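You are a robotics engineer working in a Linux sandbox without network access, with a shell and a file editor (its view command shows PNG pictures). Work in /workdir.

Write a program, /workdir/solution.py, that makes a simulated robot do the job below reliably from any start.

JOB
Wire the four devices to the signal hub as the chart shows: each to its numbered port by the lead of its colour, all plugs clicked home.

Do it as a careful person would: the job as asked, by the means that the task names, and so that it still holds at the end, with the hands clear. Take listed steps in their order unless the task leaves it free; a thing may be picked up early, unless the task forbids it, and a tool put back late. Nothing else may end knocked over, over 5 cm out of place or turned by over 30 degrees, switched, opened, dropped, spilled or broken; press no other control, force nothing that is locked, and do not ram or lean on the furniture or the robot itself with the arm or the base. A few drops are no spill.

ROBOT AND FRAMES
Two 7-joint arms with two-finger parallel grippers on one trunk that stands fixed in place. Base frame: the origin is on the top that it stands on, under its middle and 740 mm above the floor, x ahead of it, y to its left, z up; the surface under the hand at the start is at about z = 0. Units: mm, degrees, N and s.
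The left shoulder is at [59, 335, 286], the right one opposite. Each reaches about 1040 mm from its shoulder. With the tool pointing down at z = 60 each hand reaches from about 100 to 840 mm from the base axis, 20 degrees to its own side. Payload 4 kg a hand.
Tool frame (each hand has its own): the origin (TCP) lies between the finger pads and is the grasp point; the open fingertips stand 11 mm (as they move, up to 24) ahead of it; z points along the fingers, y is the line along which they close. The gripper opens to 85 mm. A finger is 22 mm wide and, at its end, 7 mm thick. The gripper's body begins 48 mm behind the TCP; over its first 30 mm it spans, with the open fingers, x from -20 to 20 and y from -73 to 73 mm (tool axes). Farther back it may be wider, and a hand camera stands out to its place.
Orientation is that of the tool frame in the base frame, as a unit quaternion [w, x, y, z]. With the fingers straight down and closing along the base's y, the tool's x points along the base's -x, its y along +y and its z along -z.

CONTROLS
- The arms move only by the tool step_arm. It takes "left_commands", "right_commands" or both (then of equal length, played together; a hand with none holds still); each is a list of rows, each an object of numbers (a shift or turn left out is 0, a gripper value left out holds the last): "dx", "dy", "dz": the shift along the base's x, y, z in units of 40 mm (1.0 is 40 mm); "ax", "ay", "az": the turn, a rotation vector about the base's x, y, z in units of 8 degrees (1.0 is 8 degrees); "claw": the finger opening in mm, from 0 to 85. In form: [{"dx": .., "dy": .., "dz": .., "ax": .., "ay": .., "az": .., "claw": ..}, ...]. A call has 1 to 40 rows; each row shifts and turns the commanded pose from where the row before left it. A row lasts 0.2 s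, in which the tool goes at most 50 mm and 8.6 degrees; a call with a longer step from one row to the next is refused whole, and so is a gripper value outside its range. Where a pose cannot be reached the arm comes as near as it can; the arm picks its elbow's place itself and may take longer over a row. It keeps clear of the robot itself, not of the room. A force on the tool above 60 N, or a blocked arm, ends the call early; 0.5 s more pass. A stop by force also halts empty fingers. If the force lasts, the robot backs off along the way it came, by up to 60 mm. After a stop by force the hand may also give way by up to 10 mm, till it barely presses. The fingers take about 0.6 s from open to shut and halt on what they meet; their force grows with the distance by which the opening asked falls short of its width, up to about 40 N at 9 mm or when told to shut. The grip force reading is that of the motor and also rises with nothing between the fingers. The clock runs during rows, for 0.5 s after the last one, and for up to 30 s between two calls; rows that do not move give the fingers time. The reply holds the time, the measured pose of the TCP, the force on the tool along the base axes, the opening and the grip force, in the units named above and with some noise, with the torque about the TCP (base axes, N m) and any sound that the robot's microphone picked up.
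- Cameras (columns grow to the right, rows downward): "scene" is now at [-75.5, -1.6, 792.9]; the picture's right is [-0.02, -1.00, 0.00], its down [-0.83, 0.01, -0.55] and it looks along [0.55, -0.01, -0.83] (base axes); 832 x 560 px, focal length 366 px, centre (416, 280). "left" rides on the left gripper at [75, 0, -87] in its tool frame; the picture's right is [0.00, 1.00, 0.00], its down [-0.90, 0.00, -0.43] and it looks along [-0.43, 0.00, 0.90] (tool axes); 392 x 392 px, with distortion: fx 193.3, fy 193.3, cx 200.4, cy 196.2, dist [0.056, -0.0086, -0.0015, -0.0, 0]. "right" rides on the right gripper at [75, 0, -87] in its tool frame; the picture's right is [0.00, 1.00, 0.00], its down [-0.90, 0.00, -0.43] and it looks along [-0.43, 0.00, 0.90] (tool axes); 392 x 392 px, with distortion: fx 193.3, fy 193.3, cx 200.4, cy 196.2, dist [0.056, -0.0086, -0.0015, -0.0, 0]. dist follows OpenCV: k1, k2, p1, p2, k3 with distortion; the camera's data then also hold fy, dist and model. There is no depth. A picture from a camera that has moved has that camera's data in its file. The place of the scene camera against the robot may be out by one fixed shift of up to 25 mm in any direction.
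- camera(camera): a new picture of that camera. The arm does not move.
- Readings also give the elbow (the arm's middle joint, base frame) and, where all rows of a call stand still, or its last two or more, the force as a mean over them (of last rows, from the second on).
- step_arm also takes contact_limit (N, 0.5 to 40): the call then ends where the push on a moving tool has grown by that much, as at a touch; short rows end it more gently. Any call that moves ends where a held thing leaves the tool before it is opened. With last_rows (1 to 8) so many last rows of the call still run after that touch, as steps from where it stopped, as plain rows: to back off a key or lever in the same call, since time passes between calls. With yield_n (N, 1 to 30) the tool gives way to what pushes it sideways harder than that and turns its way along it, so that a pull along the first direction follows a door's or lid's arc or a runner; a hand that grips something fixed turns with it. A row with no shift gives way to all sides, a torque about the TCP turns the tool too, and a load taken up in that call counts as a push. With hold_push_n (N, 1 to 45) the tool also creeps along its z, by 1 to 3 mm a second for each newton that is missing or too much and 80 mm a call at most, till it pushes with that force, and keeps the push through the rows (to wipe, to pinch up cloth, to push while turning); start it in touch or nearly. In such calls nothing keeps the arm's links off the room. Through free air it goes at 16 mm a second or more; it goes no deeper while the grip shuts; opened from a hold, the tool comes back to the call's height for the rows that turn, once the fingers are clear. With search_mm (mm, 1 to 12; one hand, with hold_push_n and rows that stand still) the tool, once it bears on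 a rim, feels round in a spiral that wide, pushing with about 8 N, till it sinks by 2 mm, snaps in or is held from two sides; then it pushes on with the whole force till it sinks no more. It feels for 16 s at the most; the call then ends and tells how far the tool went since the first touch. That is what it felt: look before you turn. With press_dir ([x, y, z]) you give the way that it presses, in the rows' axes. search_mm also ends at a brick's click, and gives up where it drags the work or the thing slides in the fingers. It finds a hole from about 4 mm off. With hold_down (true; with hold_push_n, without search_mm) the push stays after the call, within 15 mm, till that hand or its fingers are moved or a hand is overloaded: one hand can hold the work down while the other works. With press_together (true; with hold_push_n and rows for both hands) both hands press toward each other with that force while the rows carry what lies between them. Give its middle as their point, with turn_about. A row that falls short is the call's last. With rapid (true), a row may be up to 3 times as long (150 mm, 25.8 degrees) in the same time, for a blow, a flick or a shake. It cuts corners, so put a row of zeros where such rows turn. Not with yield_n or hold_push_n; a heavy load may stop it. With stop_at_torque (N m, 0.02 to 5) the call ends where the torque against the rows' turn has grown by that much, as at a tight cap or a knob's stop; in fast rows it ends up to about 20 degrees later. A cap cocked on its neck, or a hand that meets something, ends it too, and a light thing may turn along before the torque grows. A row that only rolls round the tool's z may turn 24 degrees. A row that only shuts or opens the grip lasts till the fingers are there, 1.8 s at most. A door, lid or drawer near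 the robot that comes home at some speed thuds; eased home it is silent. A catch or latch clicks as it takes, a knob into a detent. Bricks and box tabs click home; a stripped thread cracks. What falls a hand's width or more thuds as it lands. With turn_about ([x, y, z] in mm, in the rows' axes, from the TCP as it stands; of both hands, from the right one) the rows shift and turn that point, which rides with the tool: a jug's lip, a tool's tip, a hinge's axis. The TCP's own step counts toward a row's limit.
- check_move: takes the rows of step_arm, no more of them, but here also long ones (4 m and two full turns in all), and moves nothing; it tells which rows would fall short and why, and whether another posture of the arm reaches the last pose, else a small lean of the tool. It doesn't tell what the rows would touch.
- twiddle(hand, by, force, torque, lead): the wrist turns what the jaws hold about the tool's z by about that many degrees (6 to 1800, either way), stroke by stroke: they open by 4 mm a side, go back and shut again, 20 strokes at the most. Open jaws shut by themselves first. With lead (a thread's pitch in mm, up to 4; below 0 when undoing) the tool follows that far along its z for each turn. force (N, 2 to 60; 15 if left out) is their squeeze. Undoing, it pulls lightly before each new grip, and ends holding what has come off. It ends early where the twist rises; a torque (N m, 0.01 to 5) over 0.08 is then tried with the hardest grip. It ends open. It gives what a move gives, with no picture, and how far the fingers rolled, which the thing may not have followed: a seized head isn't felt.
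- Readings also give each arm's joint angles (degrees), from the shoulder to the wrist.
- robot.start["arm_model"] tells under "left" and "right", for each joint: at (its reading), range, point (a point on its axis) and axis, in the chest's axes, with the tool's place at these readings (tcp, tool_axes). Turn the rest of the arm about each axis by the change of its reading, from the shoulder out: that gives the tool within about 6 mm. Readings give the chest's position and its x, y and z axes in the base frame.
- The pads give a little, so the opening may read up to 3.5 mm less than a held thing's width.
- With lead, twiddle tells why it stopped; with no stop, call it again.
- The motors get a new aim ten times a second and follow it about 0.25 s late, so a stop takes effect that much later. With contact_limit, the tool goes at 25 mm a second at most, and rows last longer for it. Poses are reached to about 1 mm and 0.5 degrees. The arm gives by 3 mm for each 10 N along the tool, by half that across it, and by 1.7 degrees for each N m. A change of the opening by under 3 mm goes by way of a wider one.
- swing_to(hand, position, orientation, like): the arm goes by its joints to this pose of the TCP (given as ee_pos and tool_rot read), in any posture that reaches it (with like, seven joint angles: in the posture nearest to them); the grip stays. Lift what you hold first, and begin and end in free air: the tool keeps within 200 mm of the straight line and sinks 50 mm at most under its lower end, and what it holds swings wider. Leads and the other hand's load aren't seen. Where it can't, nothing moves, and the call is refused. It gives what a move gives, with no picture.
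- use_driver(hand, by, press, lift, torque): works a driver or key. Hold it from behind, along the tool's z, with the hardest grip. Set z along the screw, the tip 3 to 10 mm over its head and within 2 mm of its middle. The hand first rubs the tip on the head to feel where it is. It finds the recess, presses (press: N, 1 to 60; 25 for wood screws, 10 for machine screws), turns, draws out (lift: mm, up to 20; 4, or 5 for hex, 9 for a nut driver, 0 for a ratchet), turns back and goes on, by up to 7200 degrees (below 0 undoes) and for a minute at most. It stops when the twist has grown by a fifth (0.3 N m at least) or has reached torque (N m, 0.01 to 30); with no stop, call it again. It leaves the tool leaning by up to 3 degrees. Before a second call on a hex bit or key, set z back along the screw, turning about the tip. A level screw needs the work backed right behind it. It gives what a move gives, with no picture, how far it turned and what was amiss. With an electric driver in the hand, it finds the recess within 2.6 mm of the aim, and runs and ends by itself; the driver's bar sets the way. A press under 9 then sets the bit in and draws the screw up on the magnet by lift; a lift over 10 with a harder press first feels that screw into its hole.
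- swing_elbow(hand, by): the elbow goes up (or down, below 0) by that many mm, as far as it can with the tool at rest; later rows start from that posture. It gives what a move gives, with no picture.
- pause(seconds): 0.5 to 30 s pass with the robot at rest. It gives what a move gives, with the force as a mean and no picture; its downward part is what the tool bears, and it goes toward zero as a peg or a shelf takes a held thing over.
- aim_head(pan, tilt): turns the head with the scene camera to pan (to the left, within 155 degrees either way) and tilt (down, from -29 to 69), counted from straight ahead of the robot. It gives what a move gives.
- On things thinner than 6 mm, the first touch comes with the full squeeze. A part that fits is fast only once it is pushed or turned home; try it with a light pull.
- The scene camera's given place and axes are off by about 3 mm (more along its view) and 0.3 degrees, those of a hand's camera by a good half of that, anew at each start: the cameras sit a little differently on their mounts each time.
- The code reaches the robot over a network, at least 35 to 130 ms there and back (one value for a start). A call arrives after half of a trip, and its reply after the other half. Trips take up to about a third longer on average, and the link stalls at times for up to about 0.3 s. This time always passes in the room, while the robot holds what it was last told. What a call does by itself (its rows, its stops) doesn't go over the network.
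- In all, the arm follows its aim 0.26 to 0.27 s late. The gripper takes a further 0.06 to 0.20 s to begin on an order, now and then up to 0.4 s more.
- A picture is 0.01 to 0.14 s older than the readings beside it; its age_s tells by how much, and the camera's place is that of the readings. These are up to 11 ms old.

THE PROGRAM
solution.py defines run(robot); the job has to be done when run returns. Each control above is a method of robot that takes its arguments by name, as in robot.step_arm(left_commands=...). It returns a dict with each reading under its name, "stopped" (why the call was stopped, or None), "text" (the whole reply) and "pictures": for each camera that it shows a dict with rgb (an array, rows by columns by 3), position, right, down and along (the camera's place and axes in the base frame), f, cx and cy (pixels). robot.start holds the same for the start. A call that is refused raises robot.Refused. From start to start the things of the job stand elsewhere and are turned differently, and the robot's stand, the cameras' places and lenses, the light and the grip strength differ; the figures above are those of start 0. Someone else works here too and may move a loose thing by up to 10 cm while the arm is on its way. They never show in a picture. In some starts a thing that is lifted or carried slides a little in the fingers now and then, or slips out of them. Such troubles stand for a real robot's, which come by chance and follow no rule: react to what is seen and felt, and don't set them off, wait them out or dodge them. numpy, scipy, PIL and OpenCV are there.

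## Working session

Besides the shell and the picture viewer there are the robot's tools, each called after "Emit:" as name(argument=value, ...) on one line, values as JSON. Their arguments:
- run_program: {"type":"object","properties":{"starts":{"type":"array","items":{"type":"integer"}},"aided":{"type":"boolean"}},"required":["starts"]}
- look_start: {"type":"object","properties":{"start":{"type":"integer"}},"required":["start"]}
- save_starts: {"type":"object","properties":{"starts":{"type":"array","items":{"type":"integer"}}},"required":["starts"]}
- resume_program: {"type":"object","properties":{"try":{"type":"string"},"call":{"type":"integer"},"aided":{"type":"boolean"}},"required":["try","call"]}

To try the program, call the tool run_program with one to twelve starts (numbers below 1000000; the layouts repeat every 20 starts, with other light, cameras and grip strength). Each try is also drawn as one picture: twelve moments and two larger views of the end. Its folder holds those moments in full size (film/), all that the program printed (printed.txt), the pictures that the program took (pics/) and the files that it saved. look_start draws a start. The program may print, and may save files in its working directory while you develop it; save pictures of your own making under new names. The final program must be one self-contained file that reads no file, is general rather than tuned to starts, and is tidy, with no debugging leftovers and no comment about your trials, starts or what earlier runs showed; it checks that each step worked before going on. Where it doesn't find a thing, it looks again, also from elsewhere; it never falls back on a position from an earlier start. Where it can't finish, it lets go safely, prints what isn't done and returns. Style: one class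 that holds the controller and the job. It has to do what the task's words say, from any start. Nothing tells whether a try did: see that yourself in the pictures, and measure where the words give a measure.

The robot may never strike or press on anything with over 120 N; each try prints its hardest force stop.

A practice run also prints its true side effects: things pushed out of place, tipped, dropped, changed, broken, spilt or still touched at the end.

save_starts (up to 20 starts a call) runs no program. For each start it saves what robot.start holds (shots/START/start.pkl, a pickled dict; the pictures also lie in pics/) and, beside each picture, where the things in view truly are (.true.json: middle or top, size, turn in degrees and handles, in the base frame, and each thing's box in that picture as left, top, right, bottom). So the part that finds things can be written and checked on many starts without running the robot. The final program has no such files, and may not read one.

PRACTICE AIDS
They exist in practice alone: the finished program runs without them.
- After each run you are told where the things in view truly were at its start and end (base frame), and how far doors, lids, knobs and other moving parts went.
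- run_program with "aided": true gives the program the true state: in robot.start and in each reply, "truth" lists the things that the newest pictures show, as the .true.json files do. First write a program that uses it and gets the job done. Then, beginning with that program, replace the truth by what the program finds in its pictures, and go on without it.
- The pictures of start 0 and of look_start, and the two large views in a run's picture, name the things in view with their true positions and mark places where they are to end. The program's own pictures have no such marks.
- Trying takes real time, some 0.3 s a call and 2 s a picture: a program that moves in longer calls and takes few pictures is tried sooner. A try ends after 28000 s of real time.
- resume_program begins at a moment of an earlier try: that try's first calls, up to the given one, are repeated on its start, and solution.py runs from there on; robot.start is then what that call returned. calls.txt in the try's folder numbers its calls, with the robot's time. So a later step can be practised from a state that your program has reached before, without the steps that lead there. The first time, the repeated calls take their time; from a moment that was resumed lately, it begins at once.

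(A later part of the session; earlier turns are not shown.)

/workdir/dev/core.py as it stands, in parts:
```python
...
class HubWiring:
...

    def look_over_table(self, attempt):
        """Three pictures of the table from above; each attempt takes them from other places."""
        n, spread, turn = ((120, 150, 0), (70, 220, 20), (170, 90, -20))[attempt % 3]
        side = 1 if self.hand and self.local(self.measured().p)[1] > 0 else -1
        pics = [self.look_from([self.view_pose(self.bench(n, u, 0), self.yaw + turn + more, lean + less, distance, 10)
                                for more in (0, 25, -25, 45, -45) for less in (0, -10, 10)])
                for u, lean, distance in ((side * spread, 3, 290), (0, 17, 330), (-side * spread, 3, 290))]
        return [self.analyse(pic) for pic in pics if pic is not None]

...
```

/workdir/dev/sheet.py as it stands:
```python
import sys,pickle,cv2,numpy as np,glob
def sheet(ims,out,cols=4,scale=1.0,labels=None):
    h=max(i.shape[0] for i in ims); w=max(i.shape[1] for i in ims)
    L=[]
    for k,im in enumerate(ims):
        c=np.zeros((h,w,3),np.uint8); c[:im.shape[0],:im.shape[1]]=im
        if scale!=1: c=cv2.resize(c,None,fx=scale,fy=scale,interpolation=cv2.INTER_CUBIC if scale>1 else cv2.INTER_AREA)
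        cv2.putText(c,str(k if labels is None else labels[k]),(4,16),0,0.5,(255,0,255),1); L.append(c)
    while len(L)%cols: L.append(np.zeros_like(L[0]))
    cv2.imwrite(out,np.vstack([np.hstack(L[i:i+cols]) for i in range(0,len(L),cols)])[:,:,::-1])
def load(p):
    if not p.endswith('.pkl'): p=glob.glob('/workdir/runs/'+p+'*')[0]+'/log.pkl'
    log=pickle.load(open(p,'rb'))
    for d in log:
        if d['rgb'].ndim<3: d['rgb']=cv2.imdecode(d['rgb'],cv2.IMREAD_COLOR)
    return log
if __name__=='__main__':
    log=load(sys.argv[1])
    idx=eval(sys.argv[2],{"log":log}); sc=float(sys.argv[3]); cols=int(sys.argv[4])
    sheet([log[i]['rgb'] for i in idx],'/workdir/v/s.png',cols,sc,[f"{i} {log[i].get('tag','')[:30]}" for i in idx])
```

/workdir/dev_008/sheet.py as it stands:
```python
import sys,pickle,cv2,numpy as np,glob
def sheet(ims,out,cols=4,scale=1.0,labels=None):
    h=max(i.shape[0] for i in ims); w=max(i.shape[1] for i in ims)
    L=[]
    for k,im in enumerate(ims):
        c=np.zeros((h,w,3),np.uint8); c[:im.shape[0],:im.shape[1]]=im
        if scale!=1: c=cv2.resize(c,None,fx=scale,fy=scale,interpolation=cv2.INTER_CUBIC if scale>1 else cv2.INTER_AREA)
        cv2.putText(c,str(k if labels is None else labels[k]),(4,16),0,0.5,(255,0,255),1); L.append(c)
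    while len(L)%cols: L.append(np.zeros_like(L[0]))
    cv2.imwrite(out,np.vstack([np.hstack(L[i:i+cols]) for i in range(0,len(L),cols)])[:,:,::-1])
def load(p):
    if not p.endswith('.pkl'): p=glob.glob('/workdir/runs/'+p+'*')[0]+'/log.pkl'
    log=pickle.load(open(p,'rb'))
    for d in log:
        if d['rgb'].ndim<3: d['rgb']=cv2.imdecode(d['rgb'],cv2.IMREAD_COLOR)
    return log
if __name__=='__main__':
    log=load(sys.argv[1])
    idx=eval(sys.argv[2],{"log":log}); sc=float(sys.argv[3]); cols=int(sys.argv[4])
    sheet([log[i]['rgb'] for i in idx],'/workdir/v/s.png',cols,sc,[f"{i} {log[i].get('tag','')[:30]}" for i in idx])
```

```bash
cd /workdir/dev && cat p2_survey.py p3_chart.py harness.py t2.py brief.sh offline.py crop.py; cat /tmp/e8.py; ls ../runs
```

```text
    # ------------------------------------------------------------------ pictures

    def corrected(self, pic, mount):
        """A hand camera's picture with its place and axes put right by mount (shift and turn)."""
        given = pic.get("given", pic)
        axes = np.column_stack([given["right"], given["down"], given["along"]])
        right, down, along = (axes @ Rotation.from_rotvec(mount[3:], degrees=True).as_matrix()).T
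        return dict(given, given=given, position=given["position"] + axes @ mount[:3],
                    right=right, down=down, along=along)

    def picture(self):
        pic = self.call("camera", camera=self.hand)["pictures"][self.hand]
        return self.corrected(dict(pic, hand=self.hand), self.mount[self.hand])

    @staticmethod
    def view_pose(target, yaw, lean, distance, ahead=8.0):
        """The pose from which the camera sees target, so many degrees clear of the picture's middle."""
        slope = np.radians(90 - lean - CAMERA_TILT + ahead)
        camera = target + distance * (np.cos(slope) * heading(yaw) + np.sin(slope) * UP)
        pose = Pose(camera, yaw, lean)
        return pose._replace(p=camera - tool_axes(pose) @ CAMERA_IN_TOOL)

    def look_from(self, poses, hands=HANDS):
        """A picture from the first of the poses that a hand gets to, or None. The hand in use goes first."""
        for hand in sorted(hands, key=lambda name: name != self.hand):
            for pose in poses:
                if self.room(hand, [pose]) > 5 and self.go(hand, pose, claw=85):
                    return self.picture()
        return None

    # ------------------------------------------------------------------ the row of fixtures

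    def spot_row(self):
        """Set the bench frame roughly, from the yellow scanner and the red cart in the head's view."""
        for pan, tilt in ((0, 55), (20, 60), (-20, 60), (0, 45)):
            self.call("aim_head", pan=pan, tilt=tilt)
            pic = self.call("camera", camera="scene")["pictures"]["scene"]
            grid = plane_grid(np.array([450.0, 0, 50]), heading(90), heading(0), 1300, 850, 2.0)
            hsv = cv2.cvtColor(sample(pic, pic["rgb"], grid).astype(np.float32) / 255, cv2.COLOR_RGB2HSV)
            blobs = []
            for hue, saturation in ((38, 0.55), (355, 0.42)):
                mask = (abs(wrap(hsv[..., 0] - hue)) < 15) & (hsv[..., 1] > saturation) & (hsv[..., 2] > 0.12)
                mask = cv2.morphologyEx(mask.astype(np.uint8), cv2.MORPH_OPEN, disc(2))
                labels, count = ndimage.label(cv2.morphologyEx(mask, cv2.MORPH_CLOSE, disc(3)))
                parts = [grid[labels == k] for k in range(1, count + 1)]
                blobs.append([(len(part), part.mean(0)) for part in parts if len(part) > 300])
            pairs = [(a * b, p, q) for (a, p), (b, q) in itertools.product(*blobs)
                     if 400 < np.linalg.norm(p - q) < 540]
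            if pairs:
                _, scanner, cart = max(pairs, key=lambda pair: pair[0])
                self.yaw = bearing(cart - scanner) - 90
                self.origin = (scanner + 0.37 * (cart - scanner)) * [1, 1, 0] + 45 * heading(self.yaw)
                return
        raise Unfinished("the devices were not found")

    def rings(self, pic, centre, width, height):
        """Socket rings in a patch of the fixtures' front: (roundness, pixel), the roundest first."""
        step = 0.5
        grid = plane_grid(centre, heading(self.yaw + 90), -UP, width + 32, height + 32, step)
        patch = np.sqrt(sample(pic, pic["rgb"].astype(np.float32), grid))
        radius = np.hypot(*np.mgrid[-32:33, -32:33]) * step
        rims = [np.maximum(0, 1 - abs(radius - r)).astype(np.float32) for r in range(3, 16)]
        means = np.array([cv2.filter2D(patch, -1, rim / rim.sum()) for rim in rims])
        round_part = (np.diff(means, axis=0) ** 2).sum((0, 3))
        edges = sum((np.gradient(patch, step, axis=a) ** 2).sum(2) for a in (0, 1))
        score = round_part / (cv2.filter2D(edges, -1, sum(rim / rim.sum() for rim in rims)) + 2.0)
        inside = cv2.erode(sample(pic, np.ones(pic["rgb"].shape[:2], np.uint8), grid), disc(28),
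                           borderValue=0)
        found = []
        for row, column in np.argwhere((score == cv2.dilate(score, disc(30))) & (inside > 0) & (score > 0.1)):
            near = np.s_[row - 3:row + 4, column - 3:column + 4]
            weight = np.maximum(round_part[near] - 0.8 * round_part[row, column], 0)
            point = (grid[near] * weight[..., None]).sum((0, 1)) / weight.sum()
            found.append((float(score[row, column]), project(pic, point)))
        return sorted(found, key=lambda ring: -ring[0])

    def fit_hub(self, pic):
        """Set the bench frame by four rings in a row at the ports' pitch. True if they were there."""
        pixels = [pixel for _, pixel in self.rings(pic, self.bench(0, 0, SOCKET_Z), 330, 130)[:8]]
        points = sorted((at_height(pic, pixel, SOCKET_Z) for pixel in pixels), key=lambda p: self.local(p)[1])
        for four in map(np.array, itertools.combinations(points, 4)):
            along = unit(four[3] - four[0])
            ideal = four.mean(0) + np.outer(np.arange(4) - 1.5, along) * PORT_PITCH
            if abs(four - ideal).max() < 3.5 and abs(wrap(bearing(along) - 90 - self.yaw)) < 15:
                self.origin, self.yaw = four.mean(0) * [1, 1, 0], bearing(along) - 90
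                return True
        return False

    def find_hub(self):
        for u, turn, distance in ((0, 0, 270), (-40, 20, 250), (40, -20, 250), (0, 0, 330)):
            pic = self.look_from([self.view_pose(self.bench(0, u, SOCKET_Z), self.yaw + turn, lean, distance)
                                  for lean in (25, 15)])
            if pic is not None and self.fit_hub(pic):
                return
        raise Unfinished("the hub's ports were not found")

    def ring_pixel(self, pic, socket, slack=10.0):
        """The pixel of the ring that is expected at socket, or None if the picture doesn't show it well."""
        pixel = project(pic, socket)
        facing = unit(pic["position"] - socket) @ heading(self.yaw)
        if not (facing > 0.38 and 15 < pixel[0] < 377 and 15 < pixel[1] < 216):
            return None
        found = self.rings(pic, socket, 2 * slack, 2 * slack)
        return found[0][1] if found and found[0][0] > 0.4 else None

    def adjust(self, pics):
        """Fit the sockets' places and the hand cameras' mounts to the rings in the pictures."""
        sightings = [(pic, k, self.ring_pixel(self.corrected(pic, self.mount[pic["hand"]]), socket))
                     for pic in pics for k, socket in enumerate(self.sockets)]
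        sightings = [sighting for sighting in sightings if sighting[2] is not None]
        spread = np.array([2.0, 2.0, 4.0, 0.25, 0.25, 0.25])

        def misfit(values):
            mounts, sockets = dict(zip(HANDS, values[:12].reshape(2, 6))), values[12:].reshape(-1, 3)
            fixed = {id(pic): self.corrected(pic, mounts[pic["hand"]]) for pic in pics}
            errors = [(project(fixed[id(pic)], sockets[k]) - pixel) / 0.25 for pic, k, pixel in sightings]
            return np.concatenate(errors + [mount / spread for mount in mounts.values()]
                                  + [(sockets[:, 2] - SOCKET_Z) / 1.0])

        first = np.concatenate([*(self.mount[hand] for hand in HANDS), *self.sockets])
        fit = least_squares(misfit, first, loss="soft_l1", f_scale=1.5, max_nfev=30)
        self.mount = dict(zip(HANDS, fit.x[:12].reshape(2, 6)))
        self.sockets = list(fit.x[12:].reshape(-1, 3))

    def new_sockets(self, pic):
        """Add the sockets of devices that a picture shows squarely."""
        middle = self.local(pic["position"])[1]
        for roundness, pixel in self.rings(pic, self.bench(0, middle, SOCKET_Z), 330, 16):
            point = at_height(pic, pixel, SOCKET_Z)
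            if (roundness > 0.45 and pixel[1] < 216 and abs(self.local(point)[0]) < 12
                    and all(np.linalg.norm(point - known) > 30 for known in self.sockets)):
                self.sockets.append(point)

    def half_width(self, pic, u, least, most):
        """Half the width of the fixture whose front has its middle at u."""
        grid = plane_grid(self.bench(0, u, 36), heading(self.yaw + 90), -UP, 2 * most + 1, 40, 1.0)
        patch = np.sqrt(sample(pic, pic["rgb"].astype(np.float32), grid))
        edges = np.sqrt(np.linalg.norm(np.gradient(patch, axis=1), axis=2)).mean(0)
        return least + int(np.argmax((edges[most:] * edges[most::-1])[least:]))

    def survey(self):
        """Find the sockets and calibrate both hand cameras on them; return the pictures taken."""
        self.sockets = [self.bench(0, (k - 1.5) * PORT_PITCH, SOCKET_Z) for k in range(4)]
        pics = []
        for hand in sorted(HANDS, key=lambda name: name != self.hand):
            side = np.sign(SHOULDERS[hand][1])
            for u, turn, lean, distance, ahead in ((0, 0, 30, 210, 2), (70, 30, 38, 220, 8),
                                                   (150, -28, 22, 210, 2), (235, 0, 28, 190, 1)):
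                poses = [self.view_pose(self.bench(0, side * u, SOCKET_Z), self.yaw + side * turn,
                                        lean + more, distance, ahead) for more in (0, -5, -10, 6)]
                pic = self.look_from(poses, [hand])
                if pic is None and u > 200:
                    pic = self.look_from(poses)
                if pic is not None:
                    pics.append(pic)
                    if turn == 0:
                        self.new_sockets(pic)
        for u in (200, -200, 300, -300, 380, -380):
            if len(self.sockets) < 8:
                pic = self.look_from([self.view_pose(self.bench(0, u, SOCKET_Z), self.yaw, lean, 220, 2)
                                      for lean in (25, 18, 12)])
                if pic is not None:
                    pics.append(pic)
                    self.new_sockets(pic)
        if len(self.sockets) != 8:
            raise Unfinished(f"{len(self.sockets)} sockets were found instead of 8")
        self.adjust(pics)
        points = np.array(self.sockets)
        along = np.linalg.svd((points - points.mean(0))[:, :2])[2][0]
        self.origin = points[:4].mean(0) * [1, 1, 0]
        self.yaw += (bearing(along) - self.yaw) % 180 - 90
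        pics = [self.corrected(pic, self.mount[pic["hand"]]) for pic in pics]
        self.widths = [(0.0, self.half_width(self.squarest(pics, self.bench(0, 0, SOCKET_Z)), 0, 85, 115))]
        for socket in self.sockets[4:]:
            u = self.local(socket)[1]
            self.widths.append((u, self.half_width(self.squarest(pics, socket), u, 22, 42)))
        return pics

    def squarest(self, pics, point):
        """The picture that shows the fixtures' front at point in the most detail."""
        def detail(pic):
            pixel, offset = project(pic, point), pic["position"] - point
            seen = 40 < pixel[0] < 352 and 30 < pixel[1] < 212
            return seen * (offset @ heading(self.yaw)) / (offset @ offset)
        return max(pics, key=detail)

    # ------------------------------------------------------------------ reading the chart

    def lettering(self, pics, socket, z, width):
        """The print on a fixture's front, z above a socket: bright on black, cut to its size."""
        pic = self.squarest(pics, socket)
        grid = plane_grid(socket + z * UP, heading(self.yaw + 90), -UP, width, 19, 0.4)
        grey = sample(pic, pic["rgb"].astype(np.float32), grid).mean(2)
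        ink = grey - np.median(np.vstack([grey[:4], grey[-4:]]))
        ink *= np.sign(ink.mean())
        rows, columns = np.nonzero(ink > 0.45 * np.percentile(ink, 99))
        (top, bottom), (left, right) = np.percentile([rows, columns], [0.5, 99.5], axis=1).T.astype(int)
        return ink[max(top - 3, 0):bottom + 4, max(left - 5, 0):right + 6]

    @staticmethod
    def likeness(patch, lettering):
        """How well some part of a patch, a third as high as it, matches the lettering."""
        best = 0.0
        for share, stretch in itertools.product(np.geomspace(0.3, 0.8, 14), (0.86, 0.93, 1.0, 1.07, 1.15)):
            scale = share * len(patch) / len(lettering)
            template = cv2.resize(lettering, None, fx=scale * stretch, fy=scale, interpolation=cv2.INTER_AREA)
            if template.shape[1] <= patch.shape[1]:
                best = max(best, float(cv2.matchTemplate(patch, template, cv2.TM_CCOEFF_NORMED).max()))
        return best

    def pair_up(self, patches, letterings):
        """For each patch the number of the lettering that it shows, or None if that isn't plain."""
        scores = np.array([[self.likeness(patch, lettering) for lettering in letterings] for patch in patches])
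        dbg(np.round(scores * 100))
        orders = sorted(itertools.permutations(range(4)), key=lambda order: -scores[range(4), order].sum())
        best, next_best = scores[range(4), orders[0]], scores[range(4), orders[1]]
        return orders[0] if best.min() > 0.45 and best.sum() - next_best.sum() > 0.12 else None

    def chart_lines(self, pic):
        """The chart seen squarely, and for each colour the left and right end of its line; None if one lacks."""
        slope = np.cos(np.radians(30)) * UP - np.sin(np.radians(30)) * heading(self.yaw)
        grid = plane_grid(self.bench(-200, 20, 120), heading(self.yaw + 90), -slope, 640, 300, 1.0)
        rgb = sample(pic, pic["rgb"].astype(np.float32), grid) + 1.0
        paper = np.percentile(rgb[60:240, 200:440].reshape(-1, 3), 70, axis=0).astype(np.float32)
        hue, saturation, value = cv2.split(cv2.cvtColor(rgb / paper, cv2.COLOR_RGB2HSV))
        ends = {}
        for colour, own in HUES.items():
            mask = (abs(wrap(hue - own)) < 25) & (saturation > 0.3) & (value > 0.25)
            labels, count = ndimage.label(cv2.morphologyEx(mask.astype(np.uint8), cv2.MORPH_CLOSE, disc(4)))
            parts = [np.argwhere(labels == k)[:, ::-1] for k in range(1, count + 1)]
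            lines = [part for part in parts if 150 < np.ptp(part[:, 0]) < 300 and len(part) < 14 * np.ptp(part[:, 0])]
            if len(lines) != 1:
                return None
            xs = np.array([lines[0][:, 0].min(), lines[0][:, 0].max()])
            ends[colour] = np.column_stack([xs, np.polyval(np.polyfit(*lines[0].T, 1), xs)])
        return rgb.mean(2), ends

    def decipher(self, pic, names, numbers):
        """The wiring that a picture of the chart shows, or None."""
        found = self.chart_lines(pic)
        if found is None:
            return None
        grey, ends = found
        along = np.mean([right - left for left, right in ends.values()], 0)

        def patch(middle, width):
            points = plane_grid(middle, along, along[::-1] * [-1, 1], width, 0.21, 0.004).astype(np.float32)
            return cv2.remap(grey, points[..., 0], points[..., 1], cv2.INTER_LINEAR)
        devices = self.pair_up([-patch(left - 0.29 * along, 0.66) for left, _ in ends.values()], names)
        ports = self.pair_up([patch(right + 0.13 * along, 0.22) for _, right in ends.values()], numbers)
        if devices is None or ports is None:
            return None
        return {colour: (4 + device, port) for colour, device, port in zip(ends, devices, ports)}

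    def read_chart(self, pics):
        """Follow each line of the chart to a name and a number, and match these with the fixtures' own."""
        numbers = [self.lettering(pics, socket, 25, 26) for socket in self.sockets[:4]]
        names = [self.lettering(pics, socket, -27, 2 * half - 5)
                 for socket, (_, half) in zip(self.sockets[4:], self.widths[1:])]
        for u, distance in ((0, 340), (60, 380), (-60, 380), (20, 310)):
            pic = self.look_from([self.view_pose(self.bench(-200, u, 120), self.yaw + turn, lean, distance, 13)
                                  for turn in (0, 15, -15) for lean in (30, 20)])
            self.wiring = pic and self.decipher(pic, names, numbers) or {}
            if self.wiring:
                return
        raise Unfinished("the chart could not be read")


import pickle, traceback, time
_dbg=open('dbg.txt','w')
def dbg(*a):
    print(*a,file=_dbg); _dbg.flush()
class Logged:
    def __init__(s, robot):
        s._r = robot; s.log = []; s.start = robot.start; s.Refused = robot.Refused; s.last = robot.start; s.truth = robot.start.get('truth'); s.n = 0; s.job=None; s.truths=[]; s.t0=time.time(); s.c0=time.process_time()
    def __getattr__(s, name):
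        f = getattr(s._r, name)
        def call(**kw):
            import sys
            r = f(**kw); s.n += 1
            names=[]; fr=sys._getframe(1)
            while fr and len(names)<4:
                if fr.f_code.co_name in ('run','wire','find_work'): break
                if fr.f_code.co_name not in ('picture','send','call','<listcomp>','move','look_from'): names.append(fr.f_code.co_name)
                fr=fr.f_back
            who = '/'.join(names)
            if 'truth' in r:
                if name=='camera': s.truths=(r['truth'] or [])+(s.truth or [])
                s.truth = r['truth']
            if name == 'camera':
                d = dict(r['pictures'][kw['camera']]); d['cam'] = d['hand'] = kw['camera']; d['tag'] = who; d['truth'] = r.get('truth'); d['call']=s.n
                d['read'] = {k: v for k, v in s.last.items() if k not in ('pictures', 'truth', 'text', 'arm_model')}
                j=s.job
                if j is not None: d['job']=pickle.loads(pickle.dumps({k:v for k,v in j.__dict__.items() if k in('origin','yaw','mount','sockets','seated','wiring','hand','widths','shifts')}))
                dbg(f'  [pic {len(s.log)}] #{s.n} {who}', r.get('heard') or '')
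                s.log.append(d)
            elif name != 'check_move':
                s.last = r
                h = kw.get('hand') or ('left' if 'left_commands' in kw else 'right')
                p=np.array(r[h+'_ee_pos']); j=s.job
                if j is not None and j.origin is not None: p=j.local(p)
                dbg(f"  #{s.n} t{r['time']:.0f} {name[:5]} {h[0]} {who[:36]} p{np.round(p).astype(int).tolist()} q{np.round(r[h+'_joint angles']).astype(int).tolist()} F{r[h+'_contact_force']} g{r[h+'_finger_gap']}", r.get('heard') or '', (r['stopped'] or '')[:110].replace('the force on the tool changed by as much as was asked; the commanded pose now','CONTACT'))
            return r
        return call
    def save(s):
        dbg('real',round(time.time()-s.t0),'cpu',round(time.process_time()-s.c0))
        for d in s.log: d['rgb'] = cv2.imencode('.png', d['rgb'])[1]
        pickle.dump(s.log, open('log.pkl', 'wb'))
np.set_printoptions(precision=1,suppress=True,linewidth=200)
def vs_truth(pl,T):
    c=[t for t in T or [] if t['name']==pl.colour+' plug']
    if not c: return None
    t=min(c,key=lambda t:np.linalg.norm(pl.p+7.5*pl.axis-t['centre']))
    e=pl.p+7.5*pl.axis-t['centre']; s=np.cross(UP,pl.axis)
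    return np.array([e@pl.axis,e@s,e[2],(bearing(pl.axis)-t.get('yaw',0))%180-90,90-t.get('tilt',0)])
def held_truth(j,held):
    return vs_truth(j.in_base(held,j.measured()),j.robot.truth)
def run(robot):
    r=Logged(robot); j=HubWiring(r); r.job=j
    try: j.run(); print(len(j.seated),'seated',len(j.misses),'misses',dict(j.shifts),dict(j.setbacks),dict(j.presses))
    except Exception: dbg(traceback.format_exc()); print(traceback.format_exc()[-400:])
    finally: r.save()
#!/bin/bash
# brief.sh RUN : one line per pick
grep -E "^(PICK|MISS|PRESS|DRAG|gone|refit|arrival|held|touch|search|rock|end depth|real|Traceback)|^   socket|thud|pop" /workdir/runs/$1/dbg.txt | sed -E 's/np.float64//g; s/^held .* edge/edge/; s/ truth .*//; s/^refit ([0-9.]+) \[[^]]*\] (-?[0-9]+) .* (-?[0-9.]+) *\]$/m\1 pitch \2\/\3/; s/^  (#[0-9]+) .*(thud|pop).*/!!\2 \1/; s/^   socket ([0-9]) [a-z]+/s\1/; s/^(PRESS [a-z]+ [0-9]) .*/\1/; s/ depth//; s/ +/ /g' | tr '\n' '|' | sed -E 's/\|(PICK|PRESS|DRAG|real)/\n\1/g; s/(True|False|MISS)\|(s[0-9])/\1\n\2/g'; echo
import sys,time; sys.path.insert(0,'/workdir/dev')
import core_dbg as C
from core_dbg import *
from sheet import *
np.set_printoptions(precision=1,suppress=True,linewidth=200)
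C.dbg=print
def vs_truth(pl,T):
    c=[t for t in T or [] if t['name']==pl.colour+' plug']
    if not c: return None
    t=min(c,key=lambda t:np.linalg.norm(pl.p+7.5*pl.axis-t['centre']))
    e=pl.p+7.5*pl.axis-t['centre']; s=np.cross(UP,pl.axis)
    return np.array([e@pl.axis,e@s,e[2],(bearing(pl.axis)-t.get('yaw',0))%180-90,90-t.get('tilt',0)])
C.vs_truth=vs_truth
class R: start=None
def job_at(log,i):
    j=HubWiring(R); j.__dict__.update(log[i]['job']); j.state=log[i]['read']
    if not j.widths: j.widths=[(0,98),(-300,30),(-180,35),(180,30),(295,29)]
    return j
def pic_at(j,log,i,**k): return j.analyse(j.corrected(log[i],j.mount[log[i]['hand']]),**k)
import sys; sys.path.insert(0,'/workdir/dev')
from sheet import *
run=sys.argv[1]; log=load(run); idx=eval(sys.argv[2],{'log':log}); cols=int(sys.argv[3]) if len(sys.argv)>3 else 4
sheet([log[i]['rgb'][40:270,70:330] if log[i]['tag'].startswith(('look_again','unsh')) else cv2.resize(log[i]['rgb'][:260],(260,172),interpolation=cv2.INTER_AREA) for i in idx],'/workdir/v/s.png',cols,1500/cols/260,[f"{i} {log[i].get('tag','')[:10]}" for i in idx])
import sys,re; sys.path.insert(0,'/workdir/dev')
from offline import *
def show(run,idx):
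    log=load(run); j=job_at(log,idx[-1]); j.hand=log[idx[-1]]['hand']; j.shifts=Counter()
    t=time.time(); pics=[pic_at(j,log,i) for i in idx]; pl=j.loose_plugs(pics); t1=time.time(); pk=j.next_pick(pl,pics)
    print(run,idx,'PICK',pk and (pk.plug.colour,np.round(j.local(pk.plug.p)),round(wrap(bearing(pk.plug.axis)-j.yaw)),'to',pk.socket,np.round(j.local(pk.goal.p)),round(wrap(bearing(pk.goal.axis)-j.yaw)),round(pk.cost,1),pk.hand,round(wrap(pk.pose.yaw-j.yaw)),pk.pose[2:],pk.opening),'t',round(t1-t,1),round(time.time()-t1,1))
if __name__=='__main__':
  for run,idx in (('008_start16',[11,12]),('008_start16',[15,16]),('008_start16',[25,26]),('008_start18',[11,12]),('008_start18',[15,16]),('008_start18',[19,20]),('008_start18',[26,27]),('008_start18',[45,46,47,48])): show(run,idx)
002_start16
003_start16
004_start16
005_start0
005_start4
006_start16
007_start0
007_start16
007_start9
008_start16
008_start18
009_start16
010_start16
010_start18
010_start2
010_start5
```

```bash
cd /workdir/dev && for s in 16 18; do ./brief.sh ../runs/010_start$s 2>/dev/null || ./brief.sh 010_start$s; done
```

```text
PICK red [ 58. 158. 8.] to 4 [ 22. 295. 45.] 3.0 left 20 7 32|m0.92 pitch 0/0.|arrival 2.6|edge 0.0|touch 8.5|end 13.6 True
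PICK red [105. 185. 8.] to 3 [22. 68. 45.] 5.0 left 20 0 32|m0.92 pitch 0/0.|arrival 0.7|edge 0.5|touch 8.1|end 12.3 True
PICK blue [150. 82. 8.] to 5 [ 22. 180. 45.] 3.2 left 20 0 32|m0.94 pitch 0/0.|arrival 1.2|edge 2.5|touch 7.8|end 12.7 True
PICK yellow [100. -25. 8.] to None [142. -68. 8.] 4.5 right 20 0 32|m0.9 pitch 0/0.|arrival 2.1
PICK blue [178. 17. 8.] to 1 [ 22. -23. 45.] 2.1 left 20 0 32|m0.92 pitch 0/0.|arrival 2.6|edge 1.25|touch 7.6|end 13.2 True
PICK green [ 42. -156. 8.] to None [ 85. -114. 8.] 5.7 left 27 0 32|m0.78 pitch 0/0.|arrival 2.7
PICK green [ 84. -119. 8.] to 7 [ 22. -300. 45.] 9.1 right 20 0 47.5|m0.72 pitch 0/0.|arrival 1.4|MISS
PICK green [ 84. -116. 8.] to 7 [ 22. -300. 45.] 3.3 right 20 0 32|m0.79 pitch 0/0.|arrival 12.0|MISS
PICK green [ 84. -114. 8.] to 7 [ 22. -300. 45.] 5.0 right 20 0 32|m0.81 pitch 0/0.|arrival 11.0|MISS
PICK green [ 88. -147. 8.] to 2 [22. 22. 45.] 12.0 right 20 7 32|m0.51 pitch 0/0.|arrival 0.7|edge 12.0|MISS
PICK green [90. 26. 8.] to 7 [ 22. -300. 45.] 6.4 right 14 7 47.5|m0.92 pitch 0/3.|arrival 1.6|edge -2.0|touch 1.9|search 16.6|MISS
PICK green [ 22. -306. 38.] to 7 [ 22. -300. 45.] 1.2 right 20 0 32|gone 0.0 [0. 0. 0.]|MISS
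PICK green [71. 48. 8.] to 7 [ 22. -300. 45.] 2.2 right 20 0 32.5|m0.9 pitch 0/0.|arrival 1.1|edge 1.25|touch -6.2|search 13.5|end 13.5 True
PICK yellow [143. -66. 8.] to 6 [ 23. -180. 46.] 5.1 right 20 0 25|m0.89 pitch 0/0.|arrival 0.6|edge 0.5|touch 8.3|end 13.4 True
PICK yellow [151. -30. 8.] to 0 [ 22. -68. 45.] 0.0 right 20 0 32|m0.9 pitch 0/0.|arrival 2.7|edge 0.25|touch 5.3|end 13.2 True
PICK green [ 36. -281. 14.] to 2 [22. 22. 45.] 2.9 right 14 0 32|m0.75 pitch -18/18.|arrival 24.1|MISS
PICK green [ 40. -282. 8.] to 2 [22. 22. 45.] 2.9 right 20 0 32|m0.79 pitch 0/0.|arrival 23.9|MISS
PICK green [ 40. -282. 8.] to 2 [22. 22. 45.] 4.7 right 20 0 32|m0.8 pitch 0/0.|arrival 21.6|MISS
s4 1.0|s3 0.25|s6 1.25|s0 0.25|s7 -2.75|s2 None|s5 -0.75|s1 -1.0
PRESS green 7|arrival 0.5|rock 4 False|rock 4 False|rock 4 False|rock -16 False|rock -4 False
s4 0.75|s3 0.0|s6 0.75|s0 0.0|s7 -1.75|s2 None|s5 -1.0|s1 -1.25|s4 1.5|s3 0.5|s6 1.5|s0 1.0|s7 -1.0|s2 None|s5 0.0|s1 -0.75
DRAG green ('right', array([ 70., -240., 24.]), (np.int64(96), 0, 0.0))
PICK green [ 124. -306. 8.] to 2 [22. 22. 45.] 0.0 right 20 0 32|m0.86 pitch -20/18.|arrival 2.3|edge 4.0|touch 5.6|end 11.0 True
s4 1.0|s3 0.25|s6 0.75|s0 0.5|s7 -2.0|s2 -0.5|s5 -1.0|s1 -1.5
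real 1776 cpu 118|
PICK green [ 66. -106. 8.] to 7 [ 23. -300. 45.] 3.5 right 14 -7 32|m0.93 pitch 0/0.|arrival 0.8|edge -0.75|touch 8.1|end 12.8 True
PICK yellow [99. 2. 8.] to 6 [ 22. -180. 45.] 3.3 right 20 0 32|m0.91 pitch 0/0.|arrival 0.5|edge 1.25|touch 7.0|end 12.2 True
PICK green [ 107. -111. 8.] to 2 [22. 23. 44.] 1.0 right 20 0 32|m0.91 pitch 0/0.|arrival 0.7|edge -2.0|touch 7.9|end 13.0 True
PICK yellow [143. 2. 8.] to 0 [ 22. -68. 45.] 0.4 right 20 0 32|m0.9 pitch 0/0.|arrival 0.7|edge 0.25|touch 6.9|end 11.8 True
PICK red [ 38. 176. 8.] to None [ 81. 134. 8.] 5.9 right 27 0 32|m0.85 pitch 0/0.|arrival 0.9
PICK red [ 93. 155. 15.] to 4 [ 23. 295. 45.] 6.3 left 27 -7 32|m0.7 pitch 0/0.|arrival 12.6|MISS
PICK red [ 92. 158. 11.] to 4 [ 23. 295. 45.] 8.4 left 34 -7 32|m0.71 pitch 0/0.|arrival 13.0|MISS
PICK red [ 92. 158. 12.] to 4 [ 23. 295. 45.] 10.0 left 27 -7 32|m0.7 pitch 0/0.|arrival 12.7|MISS
PICK blue [201. 87. 8.] to 1 [ 22. -23. 44.] 10.8 left 14 0 32|m0.94 pitch 0/0.|arrival 0.6|edge 2.75|touch 6.7|end 11.9 True
PICK blue [67. 65. 8.] to 5 [ 22. 180. 45.] 10.1 left 20 0 32|m0.92 pitch 0/0.|arrival 0.6|edge -0.75|touch 9.0|end 13.5 True
PICK red [ 81. 145. 8.] to 4 [ 23. 295. 45.] 4.9 right 14 0 32|m0.67 pitch 0/0.|arrival 14.0|MISS
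PICK red [ 81. 144. 8.] to 4 [ 23. 295. 45.] 8.0 right 14 7 40.0|m0.62 pitch 0/0.|arrival 12.1|MISS
PICK red [ 81. 145. 8.] to 4 [ 23. 295. 45.] 8.6 right 14 0 32|m0.68 pitch 0/0.|arrival 12.6|MISS
s4 None|s3 None|s6 1.5|s0 0.5|s7 0.75|s2 -0.25|s5 -0.5|s1 -0.5
DRAG red ('right', array([ 89., 206., 24.]), (np.int64(306), 0, 0.0))
PICK red [173. 189. 8.] to 3 [22. 68. 45.] 8.1 right 20 0 32|m0.92 pitch 0/0.|arrival 1.2|edge -1.5|touch 7.8|end 12.9 True
PICK red [ 55. 157. 8.] to 4 [ 23. 295. 45.] 2.9 right 20 7 25|m0.92 pitch 0/0.|arrival 0.8|edge 0.0|touch 7.4|end 12.1 True
s4 2.25|s3 1.5|s6 1.75|s0 1.5|s7 1.25|s2 1.0|s5 0.0|s1 0.5
real 1156 cpu 90|
```

```bash
cd /workdir/dev && grep -E "\[pic|^PICK|^MISS|^DRAG" ../runs/010_start18/dbg.txt | cut -c1-60 | sed -n 25,110p | tr '\n' ';' | sed 's/  \[pic /[/g; s/look_over_table/L/g; s/look_again\/handle/A/g'
```

```text
[22] #72 L ;[23] #74 L ;PICK green [ 107. -111.    8.] to 2 [22. 23. 44.] 1.0 right ;[24] #76 A ;[25] #83 unshifted/handle ;[26] #91 L ;[27] #93 L ;[28] #95 L ;PICK yellow [143.   2.   8.] to 0 [ 22. -68.  45.] 0.4 right;[29] #97 A ;[30] #103 unshifted/handle ;[31] #112 L ;[32] #114 L ;[33] #116 L ;PICK red [ 38. 176.   8.] to None [ 81. 134.   8.] 5.9 right;[34] #118 A ;[35] #129 L ;[36] #131 L ;[37] #133 L ;PICK red [ 93. 155.  15.] to 4 [ 23. 295.  45.] 6.3 left 27 ;[38] #137 A ;MISS;[39] #145 L ;[40] #147 L ;[41] #149 L ;PICK red [ 92. 158.  11.] to 4 [ 23. 295.  45.] 8.4 left 34 ;[42] #151 A ;MISS;[43] #157 L ;[44] #159 L ;[45] #161 L ;PICK red [ 92. 158.  12.] to 4 [ 23. 295.  45.] 10.0 left 27;[46] #163 A ;MISS;[47] #170 L ;[48] #172 L ;[49] #174 L ;PICK blue [201.  87.   8.] to 1 [ 22. -23.  44.] 10.8 left 1;[50] #176 A ;[51] #181 unshifted/handle ;[52] #189 L ;[53] #191 L ;[54] #193 L ;PICK blue [67.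 65.  8.] to 5 [ 22. 180.  45.] 10.1 left 20 0;[55] #195 A ;[56] #200 unshifted/handle ;[57] #209 L ;[58] #211 L ;[59] #213 L ;PICK red [ 81. 145.   8.] to 4 [ 23. 295.  45.] 4.9 right 14;[60] #217 A ;MISS;[61] #225 L ;[62] #227 L ;[63] #229 L ;PICK red [ 81. 144.   8.] to 4 [ 23. 295.  45.] 8.0 right 14;[64] #231 A ;MISS;[65] #238 L ;[66] #240 L ;[67] #242 L ;PICK red [ 81. 145.   8.] to 4 [ 23. 295.  45.] 8.6 right 14;[68] #244 A ;MISS;[69] #252 L ;[70] #254 L ;[71] #256 L ;[72] #258 L ;[73] #260 L ;[74] #262 L ;[75] #264 L ;[76] #266 L ;[77] #268 L ;[78] #270 check_sockets/inspect ;[79] #272 check_sockets/inspect ;[80] #274 check_sockets/inspect ;DRAG red ('right', array([ 89., 206.,  24.]), (np.int64(306);[81] #286 L ;[82] #288 L ;[83] #290 L ;PICK red [173. 189.   8.] to 3 [22. 68. 45.] 8.1 right 20 0 ;[84] #292 A ;[85] #298 unshifted/handle ;[86] #307 L ;[87] #309 L ;[88] #311 L ;
```

```bash
cd /workdir/dev && python3 crop.py 010_start18 "[34,38,42,46,60,64,68,84]" 4
```

```text
(no output)
```

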